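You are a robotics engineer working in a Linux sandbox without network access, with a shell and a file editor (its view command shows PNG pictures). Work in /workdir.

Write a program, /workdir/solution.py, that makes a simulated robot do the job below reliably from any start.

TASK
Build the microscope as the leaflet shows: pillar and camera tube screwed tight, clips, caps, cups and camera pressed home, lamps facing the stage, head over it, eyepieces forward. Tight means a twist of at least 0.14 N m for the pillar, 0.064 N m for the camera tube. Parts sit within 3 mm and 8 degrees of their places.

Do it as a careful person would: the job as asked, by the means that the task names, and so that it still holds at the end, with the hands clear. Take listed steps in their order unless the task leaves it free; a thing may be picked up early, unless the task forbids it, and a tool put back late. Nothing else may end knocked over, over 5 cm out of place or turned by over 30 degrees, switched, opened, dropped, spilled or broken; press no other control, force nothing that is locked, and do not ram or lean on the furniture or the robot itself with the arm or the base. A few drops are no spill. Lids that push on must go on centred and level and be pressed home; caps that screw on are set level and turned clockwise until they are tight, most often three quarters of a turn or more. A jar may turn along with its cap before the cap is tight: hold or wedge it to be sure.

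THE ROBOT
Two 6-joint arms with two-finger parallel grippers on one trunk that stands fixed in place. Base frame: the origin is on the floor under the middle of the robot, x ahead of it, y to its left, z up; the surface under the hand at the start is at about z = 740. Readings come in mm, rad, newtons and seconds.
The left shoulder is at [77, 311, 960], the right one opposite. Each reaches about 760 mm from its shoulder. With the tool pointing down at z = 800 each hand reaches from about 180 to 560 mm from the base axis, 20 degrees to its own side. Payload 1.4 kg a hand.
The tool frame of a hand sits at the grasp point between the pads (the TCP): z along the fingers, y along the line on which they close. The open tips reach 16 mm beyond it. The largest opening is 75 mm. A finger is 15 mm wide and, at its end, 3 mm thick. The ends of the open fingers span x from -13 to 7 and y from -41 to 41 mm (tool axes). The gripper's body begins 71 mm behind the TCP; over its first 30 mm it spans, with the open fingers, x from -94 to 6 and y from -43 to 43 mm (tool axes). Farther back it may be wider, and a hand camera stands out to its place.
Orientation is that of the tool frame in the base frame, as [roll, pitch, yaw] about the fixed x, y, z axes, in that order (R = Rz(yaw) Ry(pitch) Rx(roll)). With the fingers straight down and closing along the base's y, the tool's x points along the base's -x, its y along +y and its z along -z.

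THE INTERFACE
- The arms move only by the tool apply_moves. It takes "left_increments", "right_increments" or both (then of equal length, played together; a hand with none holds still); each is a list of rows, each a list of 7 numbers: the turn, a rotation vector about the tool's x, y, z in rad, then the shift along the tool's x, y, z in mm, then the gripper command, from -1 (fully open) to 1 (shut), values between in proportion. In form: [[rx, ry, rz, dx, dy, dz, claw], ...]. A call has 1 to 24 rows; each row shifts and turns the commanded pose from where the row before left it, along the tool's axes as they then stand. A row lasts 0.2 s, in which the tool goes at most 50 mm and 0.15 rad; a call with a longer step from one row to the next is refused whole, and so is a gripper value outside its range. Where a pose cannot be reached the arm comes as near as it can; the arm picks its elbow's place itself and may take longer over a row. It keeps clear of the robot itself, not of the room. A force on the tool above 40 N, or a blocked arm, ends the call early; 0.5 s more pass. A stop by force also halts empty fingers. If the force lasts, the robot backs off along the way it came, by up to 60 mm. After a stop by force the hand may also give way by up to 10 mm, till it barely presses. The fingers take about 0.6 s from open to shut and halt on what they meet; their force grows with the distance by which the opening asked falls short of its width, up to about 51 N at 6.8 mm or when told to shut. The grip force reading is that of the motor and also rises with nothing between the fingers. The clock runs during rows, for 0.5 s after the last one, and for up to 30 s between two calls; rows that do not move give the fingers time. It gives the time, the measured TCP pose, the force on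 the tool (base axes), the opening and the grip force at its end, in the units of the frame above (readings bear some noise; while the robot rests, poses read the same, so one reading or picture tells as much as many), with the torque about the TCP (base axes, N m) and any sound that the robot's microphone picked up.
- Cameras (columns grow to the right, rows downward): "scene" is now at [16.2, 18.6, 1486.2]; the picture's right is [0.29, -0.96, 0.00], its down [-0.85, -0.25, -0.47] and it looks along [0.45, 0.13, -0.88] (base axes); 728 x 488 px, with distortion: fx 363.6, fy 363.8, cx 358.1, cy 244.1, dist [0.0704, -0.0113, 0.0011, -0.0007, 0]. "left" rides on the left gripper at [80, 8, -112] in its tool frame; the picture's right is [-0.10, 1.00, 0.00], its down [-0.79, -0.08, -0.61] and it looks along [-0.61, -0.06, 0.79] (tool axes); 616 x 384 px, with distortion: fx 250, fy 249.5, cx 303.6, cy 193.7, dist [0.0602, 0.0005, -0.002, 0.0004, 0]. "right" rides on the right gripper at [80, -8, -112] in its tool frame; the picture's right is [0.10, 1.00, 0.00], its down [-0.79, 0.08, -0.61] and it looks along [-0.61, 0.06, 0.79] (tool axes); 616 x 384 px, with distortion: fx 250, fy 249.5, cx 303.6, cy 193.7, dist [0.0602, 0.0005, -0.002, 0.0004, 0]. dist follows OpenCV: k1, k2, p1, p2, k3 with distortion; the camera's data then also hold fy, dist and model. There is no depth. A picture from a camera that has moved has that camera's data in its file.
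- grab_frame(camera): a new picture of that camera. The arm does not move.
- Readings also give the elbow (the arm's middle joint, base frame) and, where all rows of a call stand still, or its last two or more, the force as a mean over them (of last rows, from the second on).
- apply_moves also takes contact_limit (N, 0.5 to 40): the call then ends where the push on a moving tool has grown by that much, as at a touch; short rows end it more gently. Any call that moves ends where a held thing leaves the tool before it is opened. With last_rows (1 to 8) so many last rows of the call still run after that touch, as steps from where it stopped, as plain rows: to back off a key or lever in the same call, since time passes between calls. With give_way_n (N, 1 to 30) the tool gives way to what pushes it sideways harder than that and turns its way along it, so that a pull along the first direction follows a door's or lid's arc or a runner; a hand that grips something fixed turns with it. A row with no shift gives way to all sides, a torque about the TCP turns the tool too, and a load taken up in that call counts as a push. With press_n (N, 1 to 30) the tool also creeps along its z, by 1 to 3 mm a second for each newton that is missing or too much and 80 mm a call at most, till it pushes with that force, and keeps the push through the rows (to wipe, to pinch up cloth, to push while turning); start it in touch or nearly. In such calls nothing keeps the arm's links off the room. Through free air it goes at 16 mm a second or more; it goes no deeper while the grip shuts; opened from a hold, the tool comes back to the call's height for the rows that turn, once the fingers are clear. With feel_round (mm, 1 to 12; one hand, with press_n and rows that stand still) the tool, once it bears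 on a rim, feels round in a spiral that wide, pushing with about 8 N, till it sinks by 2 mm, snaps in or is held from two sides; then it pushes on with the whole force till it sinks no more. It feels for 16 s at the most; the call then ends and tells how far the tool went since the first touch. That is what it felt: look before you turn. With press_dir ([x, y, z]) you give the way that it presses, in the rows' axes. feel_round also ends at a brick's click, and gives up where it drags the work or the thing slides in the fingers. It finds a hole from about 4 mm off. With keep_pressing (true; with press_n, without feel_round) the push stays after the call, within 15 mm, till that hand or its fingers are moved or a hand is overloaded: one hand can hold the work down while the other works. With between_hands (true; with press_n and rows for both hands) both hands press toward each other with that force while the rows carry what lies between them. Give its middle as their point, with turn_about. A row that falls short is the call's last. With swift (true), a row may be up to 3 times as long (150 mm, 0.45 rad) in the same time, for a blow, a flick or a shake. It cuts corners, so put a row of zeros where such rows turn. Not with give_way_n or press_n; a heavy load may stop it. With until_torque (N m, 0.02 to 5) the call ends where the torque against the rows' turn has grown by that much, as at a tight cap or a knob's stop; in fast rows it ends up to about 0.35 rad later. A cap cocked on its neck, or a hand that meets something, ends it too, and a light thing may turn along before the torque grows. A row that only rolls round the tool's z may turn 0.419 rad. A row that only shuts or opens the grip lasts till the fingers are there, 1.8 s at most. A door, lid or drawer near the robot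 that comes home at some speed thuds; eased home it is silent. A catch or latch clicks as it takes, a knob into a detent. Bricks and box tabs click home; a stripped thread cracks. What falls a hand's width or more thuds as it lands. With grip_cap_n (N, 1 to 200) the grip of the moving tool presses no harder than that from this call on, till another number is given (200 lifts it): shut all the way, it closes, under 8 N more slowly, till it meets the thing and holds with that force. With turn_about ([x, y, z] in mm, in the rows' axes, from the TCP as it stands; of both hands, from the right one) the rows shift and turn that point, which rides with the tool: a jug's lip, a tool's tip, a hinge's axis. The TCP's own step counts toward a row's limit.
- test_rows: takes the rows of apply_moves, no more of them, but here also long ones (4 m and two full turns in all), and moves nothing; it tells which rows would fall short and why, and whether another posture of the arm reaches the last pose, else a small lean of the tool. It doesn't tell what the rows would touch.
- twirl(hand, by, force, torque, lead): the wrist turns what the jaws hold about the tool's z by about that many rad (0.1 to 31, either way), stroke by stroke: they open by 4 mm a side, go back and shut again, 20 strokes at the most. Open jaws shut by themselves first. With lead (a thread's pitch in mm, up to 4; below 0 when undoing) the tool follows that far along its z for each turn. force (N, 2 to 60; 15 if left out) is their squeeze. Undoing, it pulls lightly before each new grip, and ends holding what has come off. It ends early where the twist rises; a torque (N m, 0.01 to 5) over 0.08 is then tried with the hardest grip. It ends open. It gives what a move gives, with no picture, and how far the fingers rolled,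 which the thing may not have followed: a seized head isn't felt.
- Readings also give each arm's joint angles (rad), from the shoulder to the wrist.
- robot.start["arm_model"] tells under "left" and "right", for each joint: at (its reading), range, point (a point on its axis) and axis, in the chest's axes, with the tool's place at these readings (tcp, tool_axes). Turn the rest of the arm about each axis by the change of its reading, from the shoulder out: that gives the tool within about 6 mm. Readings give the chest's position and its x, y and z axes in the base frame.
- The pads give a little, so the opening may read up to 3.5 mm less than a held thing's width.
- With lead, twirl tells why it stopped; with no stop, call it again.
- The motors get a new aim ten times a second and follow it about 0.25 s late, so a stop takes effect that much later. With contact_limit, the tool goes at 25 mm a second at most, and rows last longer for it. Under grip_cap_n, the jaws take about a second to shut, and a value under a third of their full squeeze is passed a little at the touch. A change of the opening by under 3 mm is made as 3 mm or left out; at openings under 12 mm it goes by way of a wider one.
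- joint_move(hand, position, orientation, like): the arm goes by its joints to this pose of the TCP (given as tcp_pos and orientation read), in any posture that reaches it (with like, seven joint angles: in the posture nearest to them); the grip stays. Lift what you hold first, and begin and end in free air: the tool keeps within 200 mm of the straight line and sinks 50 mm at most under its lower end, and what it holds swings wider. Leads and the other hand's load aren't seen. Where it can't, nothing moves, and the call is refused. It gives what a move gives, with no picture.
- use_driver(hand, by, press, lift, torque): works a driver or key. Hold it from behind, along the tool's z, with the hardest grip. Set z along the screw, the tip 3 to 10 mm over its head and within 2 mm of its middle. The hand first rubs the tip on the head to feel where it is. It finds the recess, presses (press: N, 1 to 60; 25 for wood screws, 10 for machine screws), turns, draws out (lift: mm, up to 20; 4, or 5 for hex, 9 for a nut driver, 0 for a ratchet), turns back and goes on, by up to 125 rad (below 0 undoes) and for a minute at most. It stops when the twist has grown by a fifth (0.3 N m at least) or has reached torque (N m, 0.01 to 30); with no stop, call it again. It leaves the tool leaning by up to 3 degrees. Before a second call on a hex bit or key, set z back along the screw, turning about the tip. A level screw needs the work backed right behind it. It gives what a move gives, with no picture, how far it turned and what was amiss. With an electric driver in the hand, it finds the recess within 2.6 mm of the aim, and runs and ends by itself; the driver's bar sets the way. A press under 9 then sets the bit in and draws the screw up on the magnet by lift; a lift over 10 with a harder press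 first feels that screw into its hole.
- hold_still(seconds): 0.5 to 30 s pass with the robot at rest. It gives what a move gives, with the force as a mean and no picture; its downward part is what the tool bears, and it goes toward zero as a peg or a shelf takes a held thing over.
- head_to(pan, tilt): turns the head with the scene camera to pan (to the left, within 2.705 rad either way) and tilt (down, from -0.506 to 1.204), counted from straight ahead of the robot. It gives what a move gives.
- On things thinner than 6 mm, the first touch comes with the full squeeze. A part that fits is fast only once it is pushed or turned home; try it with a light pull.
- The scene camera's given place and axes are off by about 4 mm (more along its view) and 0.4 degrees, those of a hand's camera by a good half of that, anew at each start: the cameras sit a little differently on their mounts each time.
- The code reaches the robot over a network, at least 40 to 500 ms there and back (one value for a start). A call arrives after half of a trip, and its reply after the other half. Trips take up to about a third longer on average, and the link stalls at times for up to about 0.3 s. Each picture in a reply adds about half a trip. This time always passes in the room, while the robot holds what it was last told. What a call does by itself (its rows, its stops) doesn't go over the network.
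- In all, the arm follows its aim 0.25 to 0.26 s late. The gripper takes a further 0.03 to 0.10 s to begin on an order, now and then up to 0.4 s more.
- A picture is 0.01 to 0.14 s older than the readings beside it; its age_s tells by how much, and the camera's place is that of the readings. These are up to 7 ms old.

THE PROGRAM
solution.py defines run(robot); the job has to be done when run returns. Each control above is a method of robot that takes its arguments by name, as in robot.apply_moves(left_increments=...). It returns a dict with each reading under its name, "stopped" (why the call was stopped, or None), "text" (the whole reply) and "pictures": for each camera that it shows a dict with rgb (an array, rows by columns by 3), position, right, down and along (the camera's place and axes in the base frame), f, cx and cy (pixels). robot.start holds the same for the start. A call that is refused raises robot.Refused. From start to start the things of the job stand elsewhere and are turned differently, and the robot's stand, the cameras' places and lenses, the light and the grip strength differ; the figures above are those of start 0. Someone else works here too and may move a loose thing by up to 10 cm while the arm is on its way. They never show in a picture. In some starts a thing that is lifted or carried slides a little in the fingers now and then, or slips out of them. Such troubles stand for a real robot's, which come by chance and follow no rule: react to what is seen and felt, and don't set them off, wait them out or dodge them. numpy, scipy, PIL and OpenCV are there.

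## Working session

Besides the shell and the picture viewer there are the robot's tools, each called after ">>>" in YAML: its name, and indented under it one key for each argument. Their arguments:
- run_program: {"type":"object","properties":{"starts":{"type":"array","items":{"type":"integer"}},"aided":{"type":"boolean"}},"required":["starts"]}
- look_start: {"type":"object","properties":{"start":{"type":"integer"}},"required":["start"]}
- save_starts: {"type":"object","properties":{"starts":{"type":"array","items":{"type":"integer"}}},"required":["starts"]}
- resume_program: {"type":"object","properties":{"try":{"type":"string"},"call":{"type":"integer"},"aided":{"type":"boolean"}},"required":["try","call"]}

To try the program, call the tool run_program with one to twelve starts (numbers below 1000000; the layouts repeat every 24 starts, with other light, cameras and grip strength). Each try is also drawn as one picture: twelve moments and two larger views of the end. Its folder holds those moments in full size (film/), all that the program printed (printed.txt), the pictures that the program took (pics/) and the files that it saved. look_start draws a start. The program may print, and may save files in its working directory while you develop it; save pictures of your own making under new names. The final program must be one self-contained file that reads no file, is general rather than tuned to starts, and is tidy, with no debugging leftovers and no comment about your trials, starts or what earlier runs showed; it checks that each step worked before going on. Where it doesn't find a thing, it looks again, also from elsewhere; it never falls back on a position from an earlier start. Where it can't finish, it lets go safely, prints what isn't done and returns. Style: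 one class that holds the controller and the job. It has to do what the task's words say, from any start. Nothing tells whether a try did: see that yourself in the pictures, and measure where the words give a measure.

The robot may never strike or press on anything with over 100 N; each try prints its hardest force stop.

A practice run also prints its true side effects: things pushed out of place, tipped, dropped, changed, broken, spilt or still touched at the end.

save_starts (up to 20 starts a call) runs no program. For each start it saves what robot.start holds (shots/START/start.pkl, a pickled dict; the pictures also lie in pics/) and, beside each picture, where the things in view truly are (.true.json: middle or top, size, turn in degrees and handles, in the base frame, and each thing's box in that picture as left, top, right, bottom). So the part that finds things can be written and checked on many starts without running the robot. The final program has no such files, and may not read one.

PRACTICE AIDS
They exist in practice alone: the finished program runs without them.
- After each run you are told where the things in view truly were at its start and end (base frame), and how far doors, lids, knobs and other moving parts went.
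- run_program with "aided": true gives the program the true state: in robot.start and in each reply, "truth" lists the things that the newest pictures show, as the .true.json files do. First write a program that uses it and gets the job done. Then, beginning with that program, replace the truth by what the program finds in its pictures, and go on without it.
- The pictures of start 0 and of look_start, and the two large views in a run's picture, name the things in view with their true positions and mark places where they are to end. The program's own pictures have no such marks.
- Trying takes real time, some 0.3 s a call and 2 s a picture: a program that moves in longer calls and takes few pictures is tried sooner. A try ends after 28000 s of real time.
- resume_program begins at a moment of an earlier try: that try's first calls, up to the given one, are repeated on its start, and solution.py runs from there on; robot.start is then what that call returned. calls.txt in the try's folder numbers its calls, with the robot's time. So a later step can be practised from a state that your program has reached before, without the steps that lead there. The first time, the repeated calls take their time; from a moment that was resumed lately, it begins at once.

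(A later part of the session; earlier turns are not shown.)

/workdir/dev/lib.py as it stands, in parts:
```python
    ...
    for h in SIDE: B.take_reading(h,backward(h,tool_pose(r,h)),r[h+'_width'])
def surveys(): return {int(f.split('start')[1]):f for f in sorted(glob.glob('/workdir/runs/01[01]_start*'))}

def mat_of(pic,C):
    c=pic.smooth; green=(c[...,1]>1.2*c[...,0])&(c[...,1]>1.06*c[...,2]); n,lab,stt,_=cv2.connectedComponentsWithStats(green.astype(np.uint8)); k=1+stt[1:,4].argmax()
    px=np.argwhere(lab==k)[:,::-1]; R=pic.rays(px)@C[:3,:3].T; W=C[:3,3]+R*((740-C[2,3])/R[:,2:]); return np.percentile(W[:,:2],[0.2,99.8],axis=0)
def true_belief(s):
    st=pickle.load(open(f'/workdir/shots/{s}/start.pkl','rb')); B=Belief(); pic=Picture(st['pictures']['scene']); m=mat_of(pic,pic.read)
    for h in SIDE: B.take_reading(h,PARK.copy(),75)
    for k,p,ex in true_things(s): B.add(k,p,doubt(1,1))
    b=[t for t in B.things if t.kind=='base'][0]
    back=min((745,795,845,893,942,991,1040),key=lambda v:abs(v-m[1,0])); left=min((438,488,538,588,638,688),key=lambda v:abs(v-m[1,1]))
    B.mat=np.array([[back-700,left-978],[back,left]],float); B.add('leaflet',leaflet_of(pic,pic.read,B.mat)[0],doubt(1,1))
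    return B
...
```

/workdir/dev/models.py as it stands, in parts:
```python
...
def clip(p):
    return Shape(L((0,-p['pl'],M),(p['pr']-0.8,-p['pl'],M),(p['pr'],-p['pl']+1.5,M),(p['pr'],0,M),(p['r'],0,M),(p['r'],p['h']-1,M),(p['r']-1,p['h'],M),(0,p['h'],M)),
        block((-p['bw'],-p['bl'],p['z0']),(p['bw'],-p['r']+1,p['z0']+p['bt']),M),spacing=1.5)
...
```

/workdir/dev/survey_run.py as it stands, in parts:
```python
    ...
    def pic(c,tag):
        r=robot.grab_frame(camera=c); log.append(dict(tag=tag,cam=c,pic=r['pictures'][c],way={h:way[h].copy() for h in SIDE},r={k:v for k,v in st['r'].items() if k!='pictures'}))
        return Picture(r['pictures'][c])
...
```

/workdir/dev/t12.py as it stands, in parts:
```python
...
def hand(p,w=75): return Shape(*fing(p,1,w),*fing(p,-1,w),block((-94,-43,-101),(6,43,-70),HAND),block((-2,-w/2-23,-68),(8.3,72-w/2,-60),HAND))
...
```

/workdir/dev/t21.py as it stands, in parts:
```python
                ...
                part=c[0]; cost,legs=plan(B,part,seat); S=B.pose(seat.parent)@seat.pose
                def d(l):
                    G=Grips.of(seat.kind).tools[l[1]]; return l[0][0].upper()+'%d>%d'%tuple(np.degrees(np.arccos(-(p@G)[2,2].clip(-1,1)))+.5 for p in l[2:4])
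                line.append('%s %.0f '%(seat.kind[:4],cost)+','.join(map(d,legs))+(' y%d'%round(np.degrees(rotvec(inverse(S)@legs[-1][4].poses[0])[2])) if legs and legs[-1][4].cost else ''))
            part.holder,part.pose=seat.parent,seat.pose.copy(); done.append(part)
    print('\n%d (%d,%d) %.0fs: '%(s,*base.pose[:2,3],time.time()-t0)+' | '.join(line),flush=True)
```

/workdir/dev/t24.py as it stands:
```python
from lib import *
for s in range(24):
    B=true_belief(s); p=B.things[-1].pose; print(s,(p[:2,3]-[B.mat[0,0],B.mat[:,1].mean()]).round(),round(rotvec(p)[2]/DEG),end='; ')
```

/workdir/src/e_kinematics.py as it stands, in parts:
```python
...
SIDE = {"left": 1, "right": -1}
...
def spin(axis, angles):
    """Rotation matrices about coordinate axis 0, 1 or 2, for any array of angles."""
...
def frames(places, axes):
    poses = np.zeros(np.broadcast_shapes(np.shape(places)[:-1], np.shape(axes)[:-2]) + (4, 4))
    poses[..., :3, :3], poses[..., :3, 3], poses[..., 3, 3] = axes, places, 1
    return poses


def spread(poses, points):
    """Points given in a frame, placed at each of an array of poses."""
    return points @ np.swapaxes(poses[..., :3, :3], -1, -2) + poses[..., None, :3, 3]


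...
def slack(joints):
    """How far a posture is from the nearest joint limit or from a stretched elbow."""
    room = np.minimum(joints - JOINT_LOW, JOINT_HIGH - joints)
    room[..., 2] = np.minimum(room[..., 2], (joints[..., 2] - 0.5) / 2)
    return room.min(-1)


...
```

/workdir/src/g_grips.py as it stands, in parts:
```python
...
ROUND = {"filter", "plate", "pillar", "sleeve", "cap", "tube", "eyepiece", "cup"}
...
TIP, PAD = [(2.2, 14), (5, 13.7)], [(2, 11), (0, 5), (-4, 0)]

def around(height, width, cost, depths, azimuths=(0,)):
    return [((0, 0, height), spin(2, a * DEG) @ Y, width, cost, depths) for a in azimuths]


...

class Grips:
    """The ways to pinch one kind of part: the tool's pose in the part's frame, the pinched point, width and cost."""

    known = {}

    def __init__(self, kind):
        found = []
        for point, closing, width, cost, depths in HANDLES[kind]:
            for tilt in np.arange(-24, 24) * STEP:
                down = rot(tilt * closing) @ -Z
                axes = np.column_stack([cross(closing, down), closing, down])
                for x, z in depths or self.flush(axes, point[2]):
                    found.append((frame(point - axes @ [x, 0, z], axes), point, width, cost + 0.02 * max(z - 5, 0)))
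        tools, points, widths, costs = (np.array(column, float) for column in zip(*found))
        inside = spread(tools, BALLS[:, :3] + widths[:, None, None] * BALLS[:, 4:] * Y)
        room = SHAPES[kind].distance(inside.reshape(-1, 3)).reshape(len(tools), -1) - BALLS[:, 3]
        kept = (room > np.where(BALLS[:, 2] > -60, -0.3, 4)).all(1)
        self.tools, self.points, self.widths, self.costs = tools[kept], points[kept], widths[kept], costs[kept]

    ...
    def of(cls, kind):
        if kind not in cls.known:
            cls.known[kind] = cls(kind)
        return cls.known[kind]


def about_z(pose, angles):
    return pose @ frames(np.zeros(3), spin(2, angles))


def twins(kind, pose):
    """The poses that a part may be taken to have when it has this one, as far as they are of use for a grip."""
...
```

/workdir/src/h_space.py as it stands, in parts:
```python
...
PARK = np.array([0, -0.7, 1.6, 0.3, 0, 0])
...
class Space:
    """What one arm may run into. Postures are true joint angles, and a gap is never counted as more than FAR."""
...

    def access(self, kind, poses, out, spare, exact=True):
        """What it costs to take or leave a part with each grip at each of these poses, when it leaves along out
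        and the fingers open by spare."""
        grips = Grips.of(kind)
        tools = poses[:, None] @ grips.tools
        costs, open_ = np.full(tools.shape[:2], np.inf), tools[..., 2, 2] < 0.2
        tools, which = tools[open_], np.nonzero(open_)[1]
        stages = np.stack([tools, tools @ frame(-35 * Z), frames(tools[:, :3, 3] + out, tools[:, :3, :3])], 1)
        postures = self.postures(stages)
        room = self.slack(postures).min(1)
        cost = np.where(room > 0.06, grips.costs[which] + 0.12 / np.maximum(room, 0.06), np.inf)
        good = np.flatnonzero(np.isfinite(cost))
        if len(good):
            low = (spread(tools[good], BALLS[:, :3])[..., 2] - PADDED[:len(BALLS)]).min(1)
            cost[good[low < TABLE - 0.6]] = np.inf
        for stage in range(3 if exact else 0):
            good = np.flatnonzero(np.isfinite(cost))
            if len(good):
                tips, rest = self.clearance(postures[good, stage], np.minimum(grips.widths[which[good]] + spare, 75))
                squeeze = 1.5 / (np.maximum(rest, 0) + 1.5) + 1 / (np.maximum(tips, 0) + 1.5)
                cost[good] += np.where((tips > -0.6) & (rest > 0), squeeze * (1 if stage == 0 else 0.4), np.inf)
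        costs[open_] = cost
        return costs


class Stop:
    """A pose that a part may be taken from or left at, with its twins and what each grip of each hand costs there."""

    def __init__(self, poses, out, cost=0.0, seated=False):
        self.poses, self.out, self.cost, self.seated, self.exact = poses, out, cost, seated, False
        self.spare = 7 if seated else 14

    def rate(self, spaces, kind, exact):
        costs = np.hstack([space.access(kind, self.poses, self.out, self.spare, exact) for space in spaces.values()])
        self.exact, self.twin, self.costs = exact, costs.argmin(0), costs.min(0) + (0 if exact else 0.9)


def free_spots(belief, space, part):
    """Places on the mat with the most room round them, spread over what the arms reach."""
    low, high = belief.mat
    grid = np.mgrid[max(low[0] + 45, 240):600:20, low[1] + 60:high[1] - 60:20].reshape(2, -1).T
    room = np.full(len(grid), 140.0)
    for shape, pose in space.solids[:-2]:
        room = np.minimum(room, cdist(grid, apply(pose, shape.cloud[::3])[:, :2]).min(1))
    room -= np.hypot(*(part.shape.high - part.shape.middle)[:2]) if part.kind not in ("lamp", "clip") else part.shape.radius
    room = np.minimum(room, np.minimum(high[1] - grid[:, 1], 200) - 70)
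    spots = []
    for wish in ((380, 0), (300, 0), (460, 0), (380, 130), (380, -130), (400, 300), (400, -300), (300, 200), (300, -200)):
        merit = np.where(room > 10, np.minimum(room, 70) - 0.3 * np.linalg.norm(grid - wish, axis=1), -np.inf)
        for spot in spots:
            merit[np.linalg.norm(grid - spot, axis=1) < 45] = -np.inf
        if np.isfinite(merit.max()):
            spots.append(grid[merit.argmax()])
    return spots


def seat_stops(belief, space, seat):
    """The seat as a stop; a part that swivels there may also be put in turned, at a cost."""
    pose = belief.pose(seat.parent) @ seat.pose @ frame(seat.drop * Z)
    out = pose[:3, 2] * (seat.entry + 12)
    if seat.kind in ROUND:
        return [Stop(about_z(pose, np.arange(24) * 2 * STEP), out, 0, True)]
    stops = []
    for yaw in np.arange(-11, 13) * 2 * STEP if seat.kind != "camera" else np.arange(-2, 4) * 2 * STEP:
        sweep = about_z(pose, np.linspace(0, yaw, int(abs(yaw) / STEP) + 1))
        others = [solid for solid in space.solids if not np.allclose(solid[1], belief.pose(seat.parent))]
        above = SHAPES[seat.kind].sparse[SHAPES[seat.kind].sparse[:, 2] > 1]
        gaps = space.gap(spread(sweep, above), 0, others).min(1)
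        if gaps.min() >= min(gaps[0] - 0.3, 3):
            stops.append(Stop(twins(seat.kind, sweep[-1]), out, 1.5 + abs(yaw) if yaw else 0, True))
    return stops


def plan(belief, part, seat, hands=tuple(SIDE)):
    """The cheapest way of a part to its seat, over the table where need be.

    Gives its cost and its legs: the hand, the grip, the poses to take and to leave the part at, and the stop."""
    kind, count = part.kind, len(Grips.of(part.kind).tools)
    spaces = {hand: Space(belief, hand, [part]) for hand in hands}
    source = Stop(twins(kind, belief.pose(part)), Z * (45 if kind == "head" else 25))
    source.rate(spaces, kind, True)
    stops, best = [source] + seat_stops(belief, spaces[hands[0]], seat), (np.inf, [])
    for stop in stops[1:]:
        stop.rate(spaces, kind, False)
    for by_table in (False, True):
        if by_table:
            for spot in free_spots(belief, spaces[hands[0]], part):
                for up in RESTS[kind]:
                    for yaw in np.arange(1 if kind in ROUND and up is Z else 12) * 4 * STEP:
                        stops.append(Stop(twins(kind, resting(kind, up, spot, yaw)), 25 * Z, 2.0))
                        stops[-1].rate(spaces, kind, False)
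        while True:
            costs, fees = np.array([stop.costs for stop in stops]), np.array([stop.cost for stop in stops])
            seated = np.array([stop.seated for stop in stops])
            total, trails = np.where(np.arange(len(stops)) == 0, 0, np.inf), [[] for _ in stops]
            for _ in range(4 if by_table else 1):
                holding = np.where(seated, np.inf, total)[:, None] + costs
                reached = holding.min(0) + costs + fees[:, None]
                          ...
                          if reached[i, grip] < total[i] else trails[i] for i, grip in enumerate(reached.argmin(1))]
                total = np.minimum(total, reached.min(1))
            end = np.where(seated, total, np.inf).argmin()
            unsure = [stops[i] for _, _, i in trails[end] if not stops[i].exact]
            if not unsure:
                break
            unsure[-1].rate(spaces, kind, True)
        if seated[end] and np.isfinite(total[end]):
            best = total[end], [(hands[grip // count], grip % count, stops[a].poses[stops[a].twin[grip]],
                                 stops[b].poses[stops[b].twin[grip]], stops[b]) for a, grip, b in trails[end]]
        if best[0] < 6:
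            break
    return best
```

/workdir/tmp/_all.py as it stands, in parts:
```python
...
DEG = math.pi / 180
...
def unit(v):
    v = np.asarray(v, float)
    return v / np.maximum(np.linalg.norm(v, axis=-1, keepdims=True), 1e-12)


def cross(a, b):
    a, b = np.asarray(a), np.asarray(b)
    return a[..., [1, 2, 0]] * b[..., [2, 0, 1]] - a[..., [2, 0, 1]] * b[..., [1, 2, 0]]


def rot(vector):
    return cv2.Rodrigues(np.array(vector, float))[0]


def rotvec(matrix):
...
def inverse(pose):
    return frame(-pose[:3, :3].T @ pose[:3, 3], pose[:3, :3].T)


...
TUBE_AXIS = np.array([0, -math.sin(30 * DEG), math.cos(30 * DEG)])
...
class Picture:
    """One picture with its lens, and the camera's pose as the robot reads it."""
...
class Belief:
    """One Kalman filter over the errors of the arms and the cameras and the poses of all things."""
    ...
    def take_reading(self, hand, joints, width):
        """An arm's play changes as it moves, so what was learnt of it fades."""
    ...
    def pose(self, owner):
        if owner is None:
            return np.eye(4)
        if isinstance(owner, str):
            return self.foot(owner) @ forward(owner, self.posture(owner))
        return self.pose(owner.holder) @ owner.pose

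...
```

>>> run_program:
  starts: [12,14,15,16,17,18,19,20,21,22,23]

```text
start 12: the program ran to its end; ended at 188 s after 83 calls; force stops 0; side effects: none; picture: runs/012_start12/film.png
truly, at the start (base frame, mm): microscope base middle [471.0, 103.0, 760.0], turned -82.0 degrees; blue filter middle [347.0, 522.0, 755.0], turned -84.0 degrees; stage plate middle [356.0, 442.0, 756.0], turned -84.0 degrees; spot lamp middle [665.0, 212.0, 748.0], turned 174.0 degrees; spot lamp middle [547.0, 453.0, 748.0], turned 4.0 degrees; spacer sleeve middle [562.0, 531.0, 775.0], turned -131.0 degrees; focus arm middle [553.0, 331.0, 763.0], turned 62.0 degrees; microscope head middle [372.0, -115.0, 802.0], turned -63.0 degrees; eyepiece middle [300.0, 81.0, 763.0], turned -103.0 degrees; eyepiece middle [339.0, -276.0, 763.0], turned 143.0 degrees; stage clip middle [338.0, 330.0, 750.0], turned 84.0 degrees; stage clip middle [683.0, 407.0, 745.0], turned -81.0 degrees; pillar middle [533.0, -204.0, 824.0], turned -93.0 degrees; pillar cap middle [414.0, -220.0, 748.0], turned 124.0 degrees; camera tube middle [420.0, -295.0, 755.0], turned -111.0 degrees; microscope camera middle [663.0, -21.0, 758.0], turned 29.0 degrees
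truly, at the end (base frame, mm): microscope base middle [471.0, 103.0, 760.0], turned -82.0 degrees; blue filter middle [347.0, 522.0, 755.0], turned -84.0 degrees; stage plate middle [356.0, 442.0, 756.0], turned -84.0 degrees; spot lamp middle [665.0, 212.0, 748.0], turned 174.0 degrees; spot lamp middle [547.0, 453.0, 748.0], turned 4.0 degrees; spacer sleeve middle [562.0, 531.0, 775.0], turned -131.0 degrees; focus arm middle [553.0, 331.0, 763.0], turned 62.0 degrees; microscope head middle [372.0, -115.0, 802.0], turned -63.0 degrees; eyepiece middle [300.0, 81.0, 763.0], turned -103.0 degrees; eyepiece middle [339.0, -276.0, 763.0], turned 143.0 degrees; stage clip middle [338.0, 330.0, 750.0], turned 84.0 degrees; stage clip middle [683.0, 407.0, 745.0], turned -81.0 degrees; pillar middle [533.0, -190.0, 824.0], turned -104.0 degrees; pillar cap middle [414.0, -220.0, 748.0], turned 124.0 degrees; camera tube middle [420.0, -295.0, 755.0], turned -111.0 degrees; microscope camera middle [663.0, -21.0, 758.0], turned 29.0 degrees

start 14: the program ran to its end; ended at 181 s after 81 calls; force stops 0; side effects: none; picture: runs/012_start14/film.png
truly, at the start (base frame, mm): microscope base middle [499.0, 50.0, 760.0], turned -90.0 degrees; blue filter middle [339.0, 428.0, 755.0], turned -90.0 degrees; stage plate middle [339.0, 348.0, 756.0], turned -90.0 degrees; spot lamp middle [518.0, 163.0, 748.0], turned 104.0 degrees; spot lamp middle [428.0, 227.0, 754.0], turned -82.0 degrees; spacer sleeve middle [599.0, 446.0, 775.0], turned -56.0 degrees; focus arm middle [539.0, 292.0, 763.0], turned 0.0 degrees; microscope head middle [639.0, -107.0, 802.0], turned -106.0 degrees; eyepiece middle [316.0, -52.0, 763.0], turned -105.0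 degrees; eyepiece middle [407.0, -106.0, 763.0], turned 162.0 degrees; stage clip middle [301.0, 32.0, 745.0], turned 180.0 degrees; stage clip middle [680.0, 166.0, 745.0], turned -19.0 degrees; pillar middle [559.0, -255.0, 824.0], turned -90.0 degrees; pillar cap middle [393.0, -393.0, 748.0], turned -133.0 degrees; camera tube middle [553.0, -430.0, 755.0], turned 105.0 degrees; microscope camera middle [382.0, -312.0, 758.0], turned 52.0 degrees
truly, at the end (base frame, mm): microscope base middle [499.0, 50.0, 760.0], turned -90.0 degrees; blue filter middle [339.0, 428.0, 755.0], turned -90.0 degrees; stage plate middle [339.0, 348.0, 756.0], turned -90.0 degrees; spot lamp middle [518.0, 163.0, 748.0], turned 104.0 degrees; spot lamp middle [428.0, 227.0, 754.0], turned -82.0 degrees; spacer sleeve middle [599.0, 446.0, 775.0], turned -56.0 degrees; focus arm middle [539.0, 292.0, 763.0], turned 0.0 degrees; microscope head middle [639.0, -107.0, 802.0], turned -106.0 degrees; eyepiece middle [316.0, -52.0, 763.0], turned -105.0 degrees; eyepiece middle [407.0, -106.0, 763.0], turned 162.0 degrees; stage clip middle [301.0, 32.0, 745.0], turned 180.0 degrees; stage clip middle [680.0, 166.0, 745.0], turned -19.0 degrees; pillar middle [559.0, -255.0, 824.0], turned -90.0 degrees; pillar cap middle [393.0, -393.0, 748.0], turned -133.0 degrees; camera tube middle [553.0, -430.0, 755.0], turned 105.0 degrees; microscope camera middle [382.0, -312.0, 758.0], turned 52.0 degrees

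start 15: the program ran to its end; ended at 184 s after 82 calls; force stops 0; side effects: none; picture: runs/012_start15/film.png
truly, at the start (base frame, mm): microscope base middle [520.0, 133.0, 760.0], turned -91.0 degrees; blue filter middle [355.0, 521.0, 755.0], turned -91.0 degrees; stage plate middle [354.0, 441.0, 756.0], turned -91.0 degrees; spot lamp middle [390.0, 570.0, 752.0], turned 166.0 degrees; spot lamp middle [592.0, 533.0, 748.0], turned -93.0 degrees; spacer sleeve middle [644.0, 261.0, 775.0], turned -56.0 degrees; focus arm middle [508.0, 545.0, 763.0], turned 173.0 degrees; microscope head middle [637.0, -321.0, 802.0], turned -27.0 degrees; eyepiece middle [509.0, 322.0, 763.0], turned 114.0 degrees; eyepiece middle [418.0, -22.0, 763.0], turned 35.0 degrees; stage clip middle [341.0, 153.0, 745.0], turned 41.0 degrees; stage clip middle [276.0, 525.0, 747.0], turned -152.0 degrees; pillar middle [588.0, -165.0, 824.0], turned -98.0 degrees; pillar cap middle [397.0, -262.0, 748.0], turned -157.0 degrees; camera tube middle [511.0, -320.0, 755.0], turned 156.0 degrees; microscope camera middle [327.0, -291.0, 758.0], turned -109.0 degrees
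truly, at the end (base frame, mm): microscope base middle [520.0, 133.0, 760.0], turned -91.0 degrees; blue filter middle [355.0, 521.0, 755.0], turned -91.0 degrees; stage plate middle [354.0, 441.0, 756.0], turned -91.0 degrees; spot lamp middle [390.0, 570.0, 752.0], turned 166.0 degrees; spot lamp middle [592.0, 533.0, 748.0], turned -93.0 degrees; spacer sleeve middle [644.0, 261.0, 775.0], turned -56.0 degrees; focus arm middle [508.0, 545.0, 763.0], turned 173.0 degrees; microscope head middle [637.0, -321.0, 802.0], turned -27.0 degrees; eyepiece middle [509.0, 322.0, 763.0], turned 114.0 degrees; eyepiece middle [418.0, -22.0, 763.0], turned 35.0 degrees; stage clip middle [341.0, 153.0, 745.0], turned 41.0 degrees; stage clip middle [276.0, 525.0, 747.0], turned -152.0 degrees; pillar middle [588.0, -165.0, 824.0], turned -98.0 degrees; pillar cap middle [397.0, -262.0, 748.0], turned -157.0 degrees; camera tube middle [511.0, -320.0, 755.0], turned 156.0 degrees; microscope camera middle [327.0, -291.0, 758.0], turned -109.0 degrees

start 16: the program ran to its end; ended at 190 s after 83 calls; force stops 0; side effects: none; picture: runs/012_start16/film.png
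truly, at the start (base frame, mm): microscope base middle [539.0, 66.0, 760.0], turned -86.0 degrees; blue filter middle [454.0, 473.0, 755.0], turned -92.0 degrees; stage plate middle [450.0, 393.0, 756.0], turned -92.0 degrees; spot lamp middle [507.0, 503.0, 751.0], turned -123.0 degrees; spot lamp middle [610.0, 516.0, 748.0], turned 167.0 degrees; spacer sleeve middle [614.0, 459.0, 775.0], turned -40.0 degrees; focus arm middle [627.0, 220.0, 763.0], turned -93.0 degrees; microscope head middle [745.0, -190.0, 782.0], turned -136.0 degrees; eyepiece middle [418.0, -112.0, 763.0], turned -21.0 degrees; eyepiece middle [516.0, -378.0, 763.0], turned -91.0 degrees; stage clip middle [421.0, 323.0, 750.0], turned -121.0 degrees; stage clip middle [444.0, 513.0, 748.0], turned 53.0 degrees; pillar middle [629.0, -249.0, 824.0], turned -91.0 degrees; pillar cap middle [516.0, -433.0, 748.0], turned 121.0 degrees; camera tube middle [369.0, -248.0, 755.0], turned -172.0 degrees; microscope camera middle [374.0, -9.0, 758.0], turned 10.0 degrees
truly, at the end (base frame, mm): microscope base middle [539.0, 66.0, 760.0], turned -86.0 degrees; blue filter middle [454.0, 473.0, 755.0], turned -92.0 degrees; stage plate middle [450.0, 393.0, 756.0], turned -92.0 degrees; spot lamp middle [507.0, 503.0, 751.0], turned -123.0 degrees; spot lamp middle [610.0, 516.0, 748.0], turned 167.0 degrees; spacer sleeve middle [614.0, 459.0, 775.0], turned -40.0 degrees; focus arm middle [627.0, 220.0, 763.0], turned -93.0 degrees; microscope head middle [745.0, -190.0, 782.0], turned -136.0 degrees; eyepiece middle [418.0, -112.0, 763.0], turned -21.0 degrees; eyepiece middle [516.0, -378.0, 763.0], turned -91.0 degrees; stage clip middle [421.0, 323.0, 750.0], turned -121.0 degrees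; stage clip middle [444.0, 513.0, 748.0], turned 53.0 degrees; pillar middle [629.0, -249.0, 824.0], turned -91.0 degrees; pillar cap middle [516.0, -433.0, 748.0], turned 121.0 degrees; camera tube middle [369.0, -248.0, 755.0], turned -172.0 degrees; microscope camera middle [374.0, -9.0, 758.0], turned 10.0 degrees

start 17: the program ran to its end; ended at 210 s after 82 calls; force stops 0; side effects: none; picture: runs/012_start17/film.png
truly, at the start (base frame, mm): microscope base middle [498.0, 157.0, 760.0], turned -90.0 degrees; blue filter middle [372.0, 527.0, 755.0], turned -87.0 degrees; stage plate middle [376.0, 447.0, 756.0], turned -87.0 degrees; spot lamp middle [391.0, 300.0, 753.0], turned 178.0 degrees; spot lamp middle [340.0, 617.0, 748.0], turned -57.0 degrees; spacer sleeve middle [541.0, 570.0, 775.0], turned -96.0 degrees; focus arm middle [629.0, 364.0, 763.0], turned 166.0 degrees; microscope head middle [409.0, -5.0, 802.0], turned 74.0 degrees; eyepiece middle [401.0, -184.0, 763.0], turned -155.0 degrees; eyepiece middle [346.0, -232.0, 763.0], turned 32.0 degrees; stage clip middle [623.0, 607.0, 745.0], turned 17.0 degrees; stage clip middle [335.0, 167.0, 745.0], turned 49.0 degrees; pillar middle [558.0, -134.0, 824.0], turned -89.0 degrees; pillar cap middle [684.0, -165.0, 748.0], turned -152.0 degrees; camera tube middle [380.0, -121.0, 755.0], turned 16.0 degrees; microscope camera middle [536.0, -236.0, 758.0], turned 23.0 degrees
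truly, at the end (base frame, mm): microscope base middle [498.0, 157.0, 760.0], turned -90.0 degrees; blue filter middle [372.0, 527.0, 755.0], turned -87.0 degrees; stage plate middle [376.0, 447.0, 756.0], turned -87.0 degrees; spot lamp middle [391.0, 300.0, 753.0], turned 178.0 degrees; spot lamp middle [340.0, 617.0, 748.0], turned -57.0 degrees; spacer sleeve middle [541.0, 570.0, 775.0], turned -96.0 degrees; focus arm middle [629.0, 364.0, 763.0], turned 166.0 degrees; microscope head middle [409.0, -5.0, 802.0], turned 74.0 degrees; eyepiece middle [401.0, -184.0, 763.0], turned -155.0 degrees; eyepiece middle [346.0, -232.0, 763.0], turned 32.0 degrees; stage clip middle [623.0, 607.0, 745.0], turned 17.0 degrees; stage clip middle [335.0, 167.0, 745.0], turned 49.0 degrees; pillar middle [558.0, -134.0, 824.0], turned -89.0 degrees; camera tube middle [380.0, -121.0, 755.0], turned 16.0 degrees; microscope camera middle [536.0, -236.0, 758.0], turned 23.0 degrees; eye cup middle [357.0, -320.0, 747.0], turned -108.0 degrees

start 18: the program ran to its end; ended at 188 s after 83 calls; force stops 0; side effects: none; picture: runs/012_start18/film.png
truly, at the start (base frame, mm): microscope base middle [538.0, 134.0, 760.0], turned -88.0 degrees; blue filter middle [383.0, 575.0, 755.0], turned -92.0 degrees; stage plate middle [380.0, 495.0, 756.0], turned -92.0 degrees; spot lamp middle [317.0, -12.0, 748.0], turned -38.0 degrees; spot lamp middle [522.0, 459.0, 748.0], turned -118.0 degrees; spacer sleeve middle [565.0, 560.0, 775.0], turned -60.0 degrees; focus arm middle [652.0, 470.0, 763.0], turned 85.0 degrees; microscope head middle [461.0, -146.0, 807.0], turned 108.0 degrees; eyepiece middle [462.0, -308.0, 763.0], turned -169.0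 degrees; eyepiece middle [410.0, -271.0, 763.0], turned -166.0 degrees; stage clip middle [445.0, 424.0, 749.0], turned -54.0 degrees; stage clip middle [296.0, 262.0, 745.0], turned -88.0 degrees; pillar middle [542.0, -173.0, 824.0], turned -80.0 degrees; pillar cap middle [664.0, -61.0, 748.0], turned 87.0 degrees; camera tube middle [506.0, 317.0, 755.0], turned 139.0 degrees; microscope camera middle [328.0, -177.0, 758.0], turned -35.0 degrees
truly, at the end (base frame, mm): microscope base middle [538.0, 134.0, 760.0], turned -88.0 degrees; blue filter middle [383.0, 575.0, 755.0], turned -92.0 degrees; stage plate middle [380.0, 495.0, 756.0], turned -92.0 degrees; spot lamp middle [317.0, -12.0, 748.0], turned -38.0 degrees; spot lamp middle [522.0, 459.0, 748.0], turned -118.0 degrees; spacer sleeve middle [565.0, 560.0, 775.0], turned -60.0 degrees; focus arm middle [652.0, 470.0, 763.0], turned 85.0 degrees; microscope head middle [461.0, -146.0, 807.0], turned 108.0 degrees; eyepiece middle [462.0, -308.0, 763.0], turned -169.0 degrees; eyepiece middle [410.0, -271.0, 763.0], turned -166.0 degrees; stage clip middle [445.0, 424.0, 749.0], turned -54.0 degrees; stage clip middle [296.0, 262.0, 745.0], turned -88.0 degrees; pillar middle [542.0, -173.0, 824.0], turned -80.0 degrees; pillar cap middle [664.0, -61.0, 748.0], turned 87.0 degrees; camera tube middle [506.0, 317.0, 755.0], turned 139.0 degrees; microscope camera middle [328.0, -177.0, 758.0], turned -35.0 degrees

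start 19: the program ran to its end; ended at 203 s after 83 calls; force stops 0; side effects: none; picture: runs/012_start19/film.png
truly, at the start (base frame, mm): microscope base middle [444.0, 136.0, 760.0], turned -92.0 degrees; blue filter middle [400.0, 562.0, 755.0], turned -91.0 degrees; stage plate middle [399.0, 482.0, 756.0], turned -91.0 degrees; spot lamp middle [584.0, 164.0, 748.0], turned 9.0 degrees; spot lamp middle [294.0, 26.0, 748.0], turned 0.0 degrees; spacer sleeve middle [659.0, 513.0, 775.0], turned -43.0 degrees; focus arm middle [595.0, 400.0, 763.0], turned 71.0 degrees; microscope head middle [689.0, -84.0, 772.0], turned 55.0 degrees; eyepiece middle [290.0, 209.0, 763.0], turned -81.0 degrees; eyepiece middle [318.0, -93.0, 763.0], turned -98.0 degrees; stage clip middle [552.0, 586.0, 745.0], turned 67.0 degrees; stage clip middle [273.0, 64.0, 745.0], turned -135.0 degrees; pillar middle [562.0, -153.0, 824.0], turned -91.0 degrees; pillar cap middle [474.0, -315.0, 748.0], turned 71.0 degrees; camera tube middle [386.0, -143.0, 755.0], turned -7.0 degrees; microscope camera middle [401.0, -312.0, 758.0], turned 114.0 degrees
truly, at the end (base frame, mm): microscope base middle [444.0, 136.0, 760.0], turned -92.0 degrees; blue filter middle [400.0, 562.0, 755.0], turned -91.0 degrees; stage plate middle [399.0, 482.0, 756.0], turned -91.0 degrees; spot lamp middle [584.0, 164.0, 748.0], turned 9.0 degrees; spot lamp middle [294.0, 26.0, 748.0], turned 0.0 degrees; spacer sleeve middle [659.0, 513.0, 775.0], turned -43.0 degrees; focus arm middle [595.0, 400.0, 763.0], turned 71.0 degrees; microscope head middle [689.0, -84.0, 772.0], turned 55.0 degrees; eyepiece middle [290.0, 209.0, 763.0], turned -81.0 degrees; eyepiece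 middle [318.0, -93.0, 763.0], turned -98.0 degrees; stage clip middle [552.0, 586.0, 745.0], turned 67.0 degrees; stage clip middle [273.0, 64.0, 745.0], turned -135.0 degrees; pillar middle [562.0, -153.0, 824.0], turned -91.0 degrees; pillar cap middle [474.0, -315.0, 748.0], turned 71.0 degrees; camera tube middle [386.0, -143.0, 755.0], turned -7.0 degrees; microscope camera middle [401.0, -312.0, 758.0], turned 114.0 degrees

start 20: the program ran to its end; ended at 184 s after 81 calls; force stops 0; side effects: none; picture: runs/012_start20/film.png
truly, at the start (base frame, mm): microscope base middle [459.0, -3.0, 760.0], turned -74.0 degrees; blue filter middle [314.0, 387.0, 755.0], turned -90.0 degrees; stage plate middle [314.0, 307.0, 756.0], turned -90.0 degrees; spot lamp middle [267.0, 13.0, 748.0], turned 53.0 degrees; spot lamp middle [674.0, 292.0, 748.0], turned -65.0 degrees; spacer sleeve middle [490.0, 398.0, 775.0], turned 161.0 degrees; focus arm middle [581.0, 216.0, 763.0], turned 34.0 degrees; microscope head middle [567.0, -228.0, 806.0], turned -104.0 degrees; eyepiece middle [235.0, -51.0, 763.0], turned 13.0 degrees; eyepiece middle [263.0, -215.0, 763.0], turned 176.0 degrees; stage clip middle [344.0, 170.0, 750.0], turned 44.0 degrees; stage clip middle [429.0, 335.0, 745.0], turned 101.0 degrees; pillar middle [510.0, -311.0, 824.0], turned -89.0 degrees; pillar cap middle [364.0, -189.0, 748.0], turned 127.0 degrees; camera tube middle [269.0, -154.0, 755.0], turned 102.0 degrees; microscope camera middle [307.0, -365.0, 758.0], turned -114.0 degrees
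truly, at the end (base frame, mm): microscope base middle [459.0, -3.0, 760.0], turned -74.0 degrees; blue filter middle [314.0, 387.0, 755.0], turned -90.0 degrees; stage plate middle [314.0, 307.0, 756.0], turned -90.0 degrees; spot lamp middle [267.0, 13.0, 748.0], turned 53.0 degrees; spot lamp middle [674.0, 292.0, 748.0], turned -65.0 degrees; spacer sleeve middle [490.0, 398.0, 775.0], turned 161.0 degrees; focus arm middle [581.0, 216.0, 763.0], turned 34.0 degrees; microscope head middle [567.0, -228.0, 806.0], turned -104.0 degrees; eyepiece middle [235.0, -51.0, 763.0], turned 13.0 degrees; eyepiece middle [263.0, -215.0, 763.0], turned 176.0 degrees; stage clip middle [344.0, 170.0, 750.0], turned 44.0 degrees; stage clip middle [429.0, 335.0, 745.0], turned 101.0 degrees; pillar middle [510.0, -311.0, 824.0], turned -89.0 degrees; pillar cap middle [364.0, -189.0, 748.0], turned 127.0 degrees; camera tube middle [269.0, -154.0, 755.0], turned 102.0 degrees; microscope camera middle [307.0, -365.0, 758.0], turned -114.0 degrees

start 21: the program ran to its end; ended at 196 s after 82 calls; force stops 0; side effects: none; picture: runs/012_start21/film.png
truly, at the start (base frame, mm): microscope base middle [504.0, 46.0, 760.0], turned -96.0 degrees; blue filter middle [291.0, 459.0, 755.0], turned -84.0 degrees; stage plate middle [299.0, 379.0, 756.0], turned -84.0 degrees; spot lamp middle [378.0, 322.0, 751.0], turned -171.0 degrees; spot lamp middle [290.0, 325.0, 753.0], turned 75.0 degrees; spacer sleeve middle [658.0, 482.0, 775.0], turned -92.0 degrees; focus arm middle [556.0, 262.0, 763.0], turned 141.0 degrees; microscope head middle [458.0, -188.0, 811.0], turned -104.0 degrees; eyepiece middle [317.0, -21.0, 763.0], turned 104.0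 degrees; eyepiece middle [583.0, -419.0, 763.0], turned -137.0 degrees; stage clip middle [254.0, 251.0, 750.0], turned -55.0 degrees; stage clip middle [440.0, 242.0, 745.0], turned -22.0 degrees; pillar middle [452.0, -290.0, 824.0], turned -104.0 degrees; pillar cap middle [411.0, -410.0, 748.0], turned -95.0 degrees; camera tube middle [273.0, -219.0, 755.0], turned -30.0 degrees; microscope camera middle [254.0, -100.0, 758.0], turned -58.0 degrees
truly, at the end (base frame, mm): microscope base middle [504.0, 46.0, 760.0], turned -96.0 degrees; blue filter middle [291.0, 459.0, 755.0], turned -84.0 degrees; stage plate middle [299.0, 379.0, 756.0], turned -84.0 degrees; spot lamp middle [378.0, 322.0, 751.0], turned -171.0 degrees; spot lamp middle [290.0, 325.0, 753.0], turned 75.0 degrees; spacer sleeve middle [658.0, 482.0, 775.0], turned -92.0 degrees; focus arm middle [556.0, 262.0, 763.0], turned 141.0 degrees; microscope head middle [458.0, -188.0, 811.0], turned -104.0 degrees; eyepiece middle [317.0, -21.0, 763.0], turned 104.0 degrees; eyepiece middle [583.0, -419.0, 763.0], turned -137.0 degrees; stage clip middle [254.0, 251.0, 750.0], turned -55.0 degrees; stage clip middle [440.0, 242.0, 745.0], turned -22.0 degrees; pillar middle [452.0, -290.0, 824.0], turned -104.0 degrees; pillar cap middle [411.0, -410.0, 748.0], turned -95.0 degrees; camera tube middle [273.0, -219.0, 755.0], turned -30.0 degrees; microscope camera middle [254.0, -100.0, 758.0], turned -58.0 degrees

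start 22: the program ran to its end; ended at 186 s after 82 calls; force stops 0; side effects: none; picture: runs/012_start22/film.png
truly, at the start (base frame, mm): microscope base middle [477.0, 65.0, 760.0], turned -88.0 degrees; blue filter middle [350.0, 439.0, 755.0], turned -89.0 degrees; stage plate middle [352.0, 359.0, 756.0], turned -89.0 degrees; spot lamp middle [487.0, 299.0, 748.0], turned -179.0 degrees; spot lamp middle [507.0, 204.0, 748.0], turned -74.0 degrees; spacer sleeve middle [635.0, 264.0, 775.0], turned 115.0 degrees; focus arm middle [581.0, 481.0, 763.0], turned 100.0 degrees; microscope head middle [725.0, -264.0, 802.0], turned 47.0 degrees; eyepiece middle [314.0, 11.0, 763.0], turned -57.0 degrees; eyepiece middle [317.0, -165.0, 763.0], turned 79.0 degrees; stage clip middle [336.0, 504.0, 745.0], turned -2.0 degrees; stage clip middle [669.0, 379.0, 745.0], turned 178.0 degrees; pillar middle [576.0, -249.0, 824.0], turned -85.0 degrees; pillar cap middle [446.0, -187.0, 748.0], turned -19.0 degrees; camera tube middle [471.0, 185.0, 755.0], turned -3.0 degrees; microscope camera middle [340.0, -64.0, 758.0], turned -8.0 degrees
truly, at the end (base frame, mm): microscope base middle [477.0, 65.0, 760.0], turned -88.0 degrees; blue filter middle [350.0, 439.0, 755.0], turned -89.0 degrees; stage plate middle [352.0, 359.0, 756.0], turned -89.0 degrees; spot lamp middle [487.0, 299.0, 748.0], turned -179.0 degrees; spot lamp middle [507.0, 204.0, 748.0], turned -74.0 degrees; spacer sleeve middle [635.0, 264.0, 775.0], turned 115.0 degrees; focus arm middle [581.0, 481.0, 763.0], turned 100.0 degrees; microscope head middle [725.0, -264.0, 802.0], turned 47.0 degrees; eyepiece middle [314.0, 11.0, 763.0], turned -57.0 degrees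; eyepiece middle [317.0, -165.0, 763.0], turned 79.0 degrees; stage clip middle [336.0, 504.0, 745.0], turned -2.0 degrees; stage clip middle [669.0, 379.0, 745.0], turned 178.0 degrees; pillar middle [576.0, -249.0, 824.0], turned -85.0 degrees; pillar cap middle [446.0, -187.0, 748.0], turned -19.0 degrees; camera tube middle [471.0, 185.0, 755.0], turned -3.0 degrees; microscope camera middle [340.0, -64.0, 758.0], turned -8.0 degrees

start 23: the program ran to its end; ended at 182 s after 82 calls; force stops 0; side effects: none; picture: runs/012_start23/film.png
truly, at the start (base frame, mm): microscope base middle [486.0, 189.0, 760.0], turned -86.0 degrees; blue filter middle [437.0, 600.0, 755.0], turned -91.0 degrees; stage plate middle [435.0, 520.0, 756.0], turned -91.0 degrees; spot lamp middle [301.0, 168.0, 748.0], turned 73.0 degrees; spot lamp middle [585.0, 317.0, 748.0], turned 134.0 degrees; spacer sleeve middle [645.0, 628.0, 775.0], turned -88.0 degrees; focus arm middle [625.0, 478.0, 763.0], turned 86.0 degrees; microscope head middle [394.0, -50.0, 802.0], turned -7.0 degrees; eyepiece middle [432.0, 51.0, 763.0], turned 67.0 degrees; eyepiece middle [277.0, -57.0, 763.0], turned -30.0 degrees; stage clip middle [384.0, 395.0, 750.0], turned 178.0 degrees; stage clip middle [291.0, 10.0, 745.0], turned -101.0 degrees; pillar middle [588.0, -128.0, 824.0], turned -114.0 degrees; pillar cap middle [351.0, -151.0, 748.0], turned -2.0 degrees; camera tube middle [415.0, -165.0, 755.0], turned -128.0 degrees; microscope camera middle [456.0, -276.0, 758.0], turned -13.0 degrees
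truly, at the end (base frame, mm): microscope base middle [486.0, 189.0, 760.0], turned -86.0 degrees; blue filter middle [437.0, 600.0, 755.0], turned -91.0 degrees; stage plate middle [435.0, 520.0, 756.0], turned -91.0 degrees; spot lamp middle [301.0, 168.0, 748.0], turned 73.0 degrees; spot lamp middle [585.0, 317.0, 748.0], turned 134.0 degrees; spacer sleeve middle [645.0, 628.0, 775.0], turned -88.0 degrees; focus arm middle [625.0, 478.0, 763.0], turned 86.0 degrees; microscope head middle [394.0, -50.0, 802.0], turned -7.0 degrees; eyepiece middle [432.0, 51.0, 763.0], turned 67.0 degrees; eyepiece middle [277.0, -57.0, 763.0], turned -30.0 degrees; stage clip middle [384.0, 395.0, 750.0], turned 178.0 degrees; stage clip middle [291.0, 10.0, 745.0], turned -101.0 degrees; pillar middle [588.0, -128.0, 824.0], turned -114.0 degrees; pillar cap middle [351.0, -151.0, 748.0], turned -2.0 degrees; camera tube middle [415.0, -165.0, 755.0], turned -128.0 degrees; microscope camera middle [456.0, -276.0, 758.0], turned -13.0 degrees
```

```bash
cd /workdir && python - <<'EOF'
s=open('dev/lib.py').read()
s=s.replace("runs/01[01]_start*","runs/01[012]_start*")
a=s.index("    st=pickle.load(open(f'/workdir/shots/{s}/start.pkl'"); b=s.index("    for h in SIDE: B.take_reading(h,PARK")
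s=s[:a]+"    B=Belief(); pic=Picture([e for e in pickle.load(open(surveys()[s]+'/log.pkl','rb')) if 'pic' in e][0]['pic']); m=mat_of(pic,pic.read)\n"+s[b:]
open('dev/lib.py','w').write(s)
s=open('src/g_grips.py').read()
a=s.index("def around("); b=s.index("class Grips")
s=s[:a]+'''def around(point, width, cost, depths, count=1, axis=Z):
    """Handles across a round piece, in so many directions; the point may be given by its height on the part's axis."""
    point = np.array(point) if np.ndim(point) else point * Z
    return [(point, rot(2 * math.pi * i / count * axis) @ cross(axis, X), width, cost, depths) for i in range(count)]


def across(point, closing, width, cost, depths=PAD):
    return [(np.array(point), way * closing, width, cost, depths) for way in (1, -1)]


HANDLES = {
    "filter": around(1.5, 40, 0, None),
    "plate": around(2.5, 60, 0, None),
    "clip": around(9.5, 11, 0, TIP, 24) + across((0, -13, 2.7), Z, 1, 1, TIP) + across((0, -28, 2.7), Z, 1, 1.2, TIP),
    "lamp": around(13, 14.6, 0, TIP, 24) + across((0, -26.6, 52.6), rot(32 * DEG * X) @ Z, 17, 1.5, TIP)
    + across((0, 0, 36), Y, 4.8, 1.5, TIP),
    "pillar": around(70, 22, 0.2, PAD[1:]) + around(100, 22, 0, PAD[1:]) + around(130, 22, 0.1, PAD[1:]),
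    "sleeve": around(45, 32, 0, PAD[1:]) + around(58, 32, 0.1, PAD[:2]),
    "arm": around(34, 44.4, 0.2, PAD, 24) + around(22, 44.4, 0.2, PAD[1:], 24) + across((0, -39.4, 28), X, 64, 0.3)
    + [h for a in range(-90, 91, 45) for h in across(rot(a * DEG * Z) @ [0, -30.6, 10] - 105.5 * Y, rot(a * DEG * Z) @ Y, 7.2, 3, PAD[:1])],
    "cap": around(7.5, 26, 0, TIP + PAD[:1]) + around(10, 26, 0.5, TIP),
    "head": [h for y, z, cost in ((-4, 46, 0), (6, 48, 0.1), (18, 48, 0.3), (6, 38, 0.1)) for h in across((0, y, z), X, 56, cost)]
    + around(17, 58.8, 0.3, PAD[:2], 24) + around(-11, 50, 1.5, PAD[:2], 24)
    + [h for x in (-1, 1) for h in across((37 * x, -38.5, 42), Y, 36, 2) + across((37 * x, -40, 43.2), Z, 26.5, 2)
       + around([28 * x, -56.4, 82.7] - 12 * TUBE_AXIS, 30, 2.5, PAD[:2], 12, TUBE_AXIS)],
    "tube": around(17, 30, 0, PAD) + around(25, 30, 0.1, PAD[:2]) + around(9, 30, 0.5, PAD[:1]),
    "camera": around(22, 38, 0, PAD) + around(29, 38, 0.1, TIP + PAD[:2]),
    "eyepiece": around(13, 29, 0, PAD) + around(18, 29, 0.3, TIP),
    "cup": around(8, 32.9, 0, TIP + PAD[:1]),
}


'''+s[b:]
s=s.replace("down = rot(tilt * closing) @ -Z","down = rot(tilt * closing) @ unit(cross(closing, cross(closing, Z if abs(closing[2]) < 0.99 else X)))")
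open('src/g_grips.py','w').write(s)
s=open('src/h_space.py').read()
a=s.index("    def access("); b=s.index("        stages = ")
s=s[:a]+'''    def access(self, grips, tools, out, spare, exact=True):
        """What it costs to take or leave a part at each row of tool poses, one for each of its grips, when the part
        leaves along out and the fingers open by spare."""
        costs, open_ = np.full(tools.shape[:2], np.inf), tools[..., 2, 2] < 0.2
        tools, which = tools[open_], np.nonzero(open_)[1]
'''+s[b:]
a=s.index("class Stop"); b=s.index("def free_spots")
s=s[:a]+'''class Stop:
    """A pose that a part may be taken from or left at, with its twins and what each grip of each hand costs there.

    With skews, the fingers may come at the part turned by so much about the vertical; it swings in as they shut."""

    def __init__(self, kind, poses, out, cost=0.0, seated=False, skews=(0,)):
        self.grips, self.out, self.cost, self.seated, self.exact = Grips.of(kind), out, cost, seated, False
        self.poses, self.skews = np.repeat(poses, len(skews), 0), np.tile(skews, len(poses))
        self.spare = 7 if seated else 14 + 30 * max(skews)

    def tools(self, twins=slice(None)):
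        tools, turns = self.poses[twins, None] @ self.grips.tools, spin(2, self.skews[twins])[..., None, :, :]
        points = spread(self.poses[twins], self.grips.points)
        return frames(points - (turns @ points[..., None])[..., 0], turns) @ tools if self.skews.any() else tools

    def rate(self, spaces, exact):
        costs = np.hstack([space.access(self.grips, self.tools(), self.out, self.spare, exact) for space in spaces])
        costs += 6 * np.abs(self.skews)[:, None]
        self.exact, self.twin, self.costs = exact, costs.argmin(0), costs.min(0) + (0 if exact else 0.9)


'''+s[b:]
s=s.replace("[Stop(about_z(pose","[Stop(seat.kind, about_z(pose").replace("Stop(twins(seat.kind","Stop(seat.kind, twins(seat.kind").replace("Stop(twins(kind, resting","Stop(kind, twins(kind, resting")
a=s.index("    spaces = {hand"); b=s.index("        if by_table:")
s=s[:a]+'''    spaces, pose = [Space(belief, hand, [part]) for hand in hands], belief.pose(part)
    stops, best = [None] + seat_stops(belief, spaces[0], seat), (np.inf, [])
    for stop in stops[1:]:
        stop.rate(spaces, False)
    for by_table, skewed in ((False, False), (True, False), (True, True)):
        if skewed or not by_table:
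            skews = np.arange(-4, 5) * 10 * DEG if skewed and not (kind in ROUND and abs(pose[2, 2]) > 0.7) else (0,)
            stops[0] = Stop(kind, twins(kind, pose), Z * (45 if kind == "head" else 25), skews=skews)
            stops[0].rate([Space(belief, hand) for hand in hands] if skewed else spaces, True)
'''+s[b:].replace("        if by_table:","        else:",1)
s=s.replace("spaces[hands[0]]","spaces[0]").replace(".rate(spaces, kind, ",".rate(spaces, ")
s=s.replace('''[(hands[grip // count], grip % count, stops[a].poses[stops[a].twin[grip]],
                                 stops[b].poses[stops[b].twin[grip]], stops[b]) for a, grip, b in trails[end]]
        if best[0] < 6:''','''[Leg(hands[grip // count], grip % count, stops[a], stops[a].twin[grip], stops[b], stops[b].twin[grip])
                                for a, grip, b in trails[end]]
        if best[0] < (12 if by_table else 6):''')
s=s.replace("def free_spots",'''class Leg:
    """One hand takes a part at one stop and leaves it at the next."""

    def __init__(self, hand, grip, start, twin, end, end_twin):
        grips = start.grips
        self.hand, self.start, self.end, self.width = hand, start, end, grips.widths[grip]
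        self.tool, self.skew = start.tools([twin])[0, grip], abs(start.skews[twin])
        self.twin, self.goal = start.poses[twin], end.poses[end_twin]
        self.grip, self.point = grips.tools[grip], grips.points[grip]


def free_spots''')
open('src/h_space.py','w').write(s)
s=open('src/e_kinematics.py').read()
s=s.replace("(joints[..., 2] - 0.5) / 2)","(joints[..., 2] - 0.33) / 2.5)")
open('src/e_kinematics.py','w').write(s)
s=open('dev/t21.py').read()
a=s.index("                def d(l)"); b=s.index("            part.holder")
s=s[:a]+'''                def d(l): return l.hand[0].upper()+'%d>%d'%tuple(np.degrees(np.arccos(-p[2,2].clip(-1,1)))+.5 for p in (l.tool,l.goal@l.grip))+('s%d'%round(l.skew/DEG) if l.skew else '')
                if cost>float(os.environ.get('OVER',9.5)) or (legs and legs[0].skew): line.append('%s %s %.0f '%(seat.kind[:4],part.pose[:2,3].round().astype(int),cost)+','.join(map(d,legs))+(' y%d'%round(np.degrees(rotvec(inverse(S)@legs[-1].end.poses[0])[2])) if legs and legs[-1].end.cost else ''))
'''+s[b:]
open('dev/t21.py','w').write('import os\n'+s)
EOF
python dev/t24.py; echo; export OMP_NUM_THREADS=1 OPENBLAS_NUM_THREADS=1; (python dev/t21.py $(seq 0 11) > tmp/a.txt &  python dev/t21.py $(seq 12 23) > tmp/b.txt; wait); cat tmp/a.txt tmp/b.txt | grep -v '^$' | grep -v '^filter'
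```

```text
0 [482.  64.] 2; 1 [466. -86.] 5; 2 [470.  64.] -6; 3 [478.  10.] -3; 4 [498. -80.] 3; 5 [470.  34.] -3; 6 [450.  58.] 0; 7 [ 478. -104.] 2; 8 [434.  16.] 6; 9 [470. -50.] -1; 10 [502.  10.] 1; 11 [510. -74.] -2; 12 [478.  28.] 0; 13 [486.  28.] 2; 14 [490. -74.] 2; 15 [486.  10.] -2; 16 [494.  -8.] 0; 17 [490.  58.] 3; 18 [474.  -8.] 3; 19 [498.  -2.] 1; 20 [478.  10.] -1; 21 [ 482. -110.] -1; 22 [470.  10.] -4; 23 [490.  34.] 0; 
0 (455,130) 10s: clip [224 578] 9 L30>60s10 y180
1 (477,32) 7s: 
2 (466,-17) 8s: 
3 (447,43) 9s: 
4 (657,16) 8s: lamp [470 451] 15 L21>21s20,L15>82 y90
5 (593,158) 6s: clip [585 518] 12 L45>45s10,L38>53 y-30
6 (530,34) 6s: head [ 704 -294] inf 
7 (488,-11) 7s: head [ 622 -218] 10 R32>75 y-120
8 (531,135) 8s: clip [473 490] 10 L30>30,R30>60 y-15
9 (464,89) 8s: clip [649 479] 13 L37>37s40,R45>45 y15
10 (514,13) 7s: 
11 (532,56) 6s: 
12 (471,103) 9s: lamp [683 237] 11 L37>37,L30>60 y15
13 (598,166) 7s: clip [478 574] 11 L37>37,L38>53 y90 | came [ 731 -164] 6 R53>53s10,L53>53 | cup [ 387 -120] inf 
14 (499,50) 7s: clip [665 174] 10 L37>37,R38>53 y-15
15 (520,133) 7s: 
16 (539,66) 6s: lamp [630 538] inf 
17 (498,157) 8s: clip [606 605] inf  | lamp [310 615] 11 L54>54,L33>60 y120
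18 (538,134) 6s: clip [299 279] 10 L0>0,R30>60 y-45
19 (444,136) 7s: head [661 -64] 11 R43>97 y-120
20 (459,-3) 10s: 
21 (504,46) 6s: 
22 (477,65) 7s: 
23 (486,189) 7s: 
```

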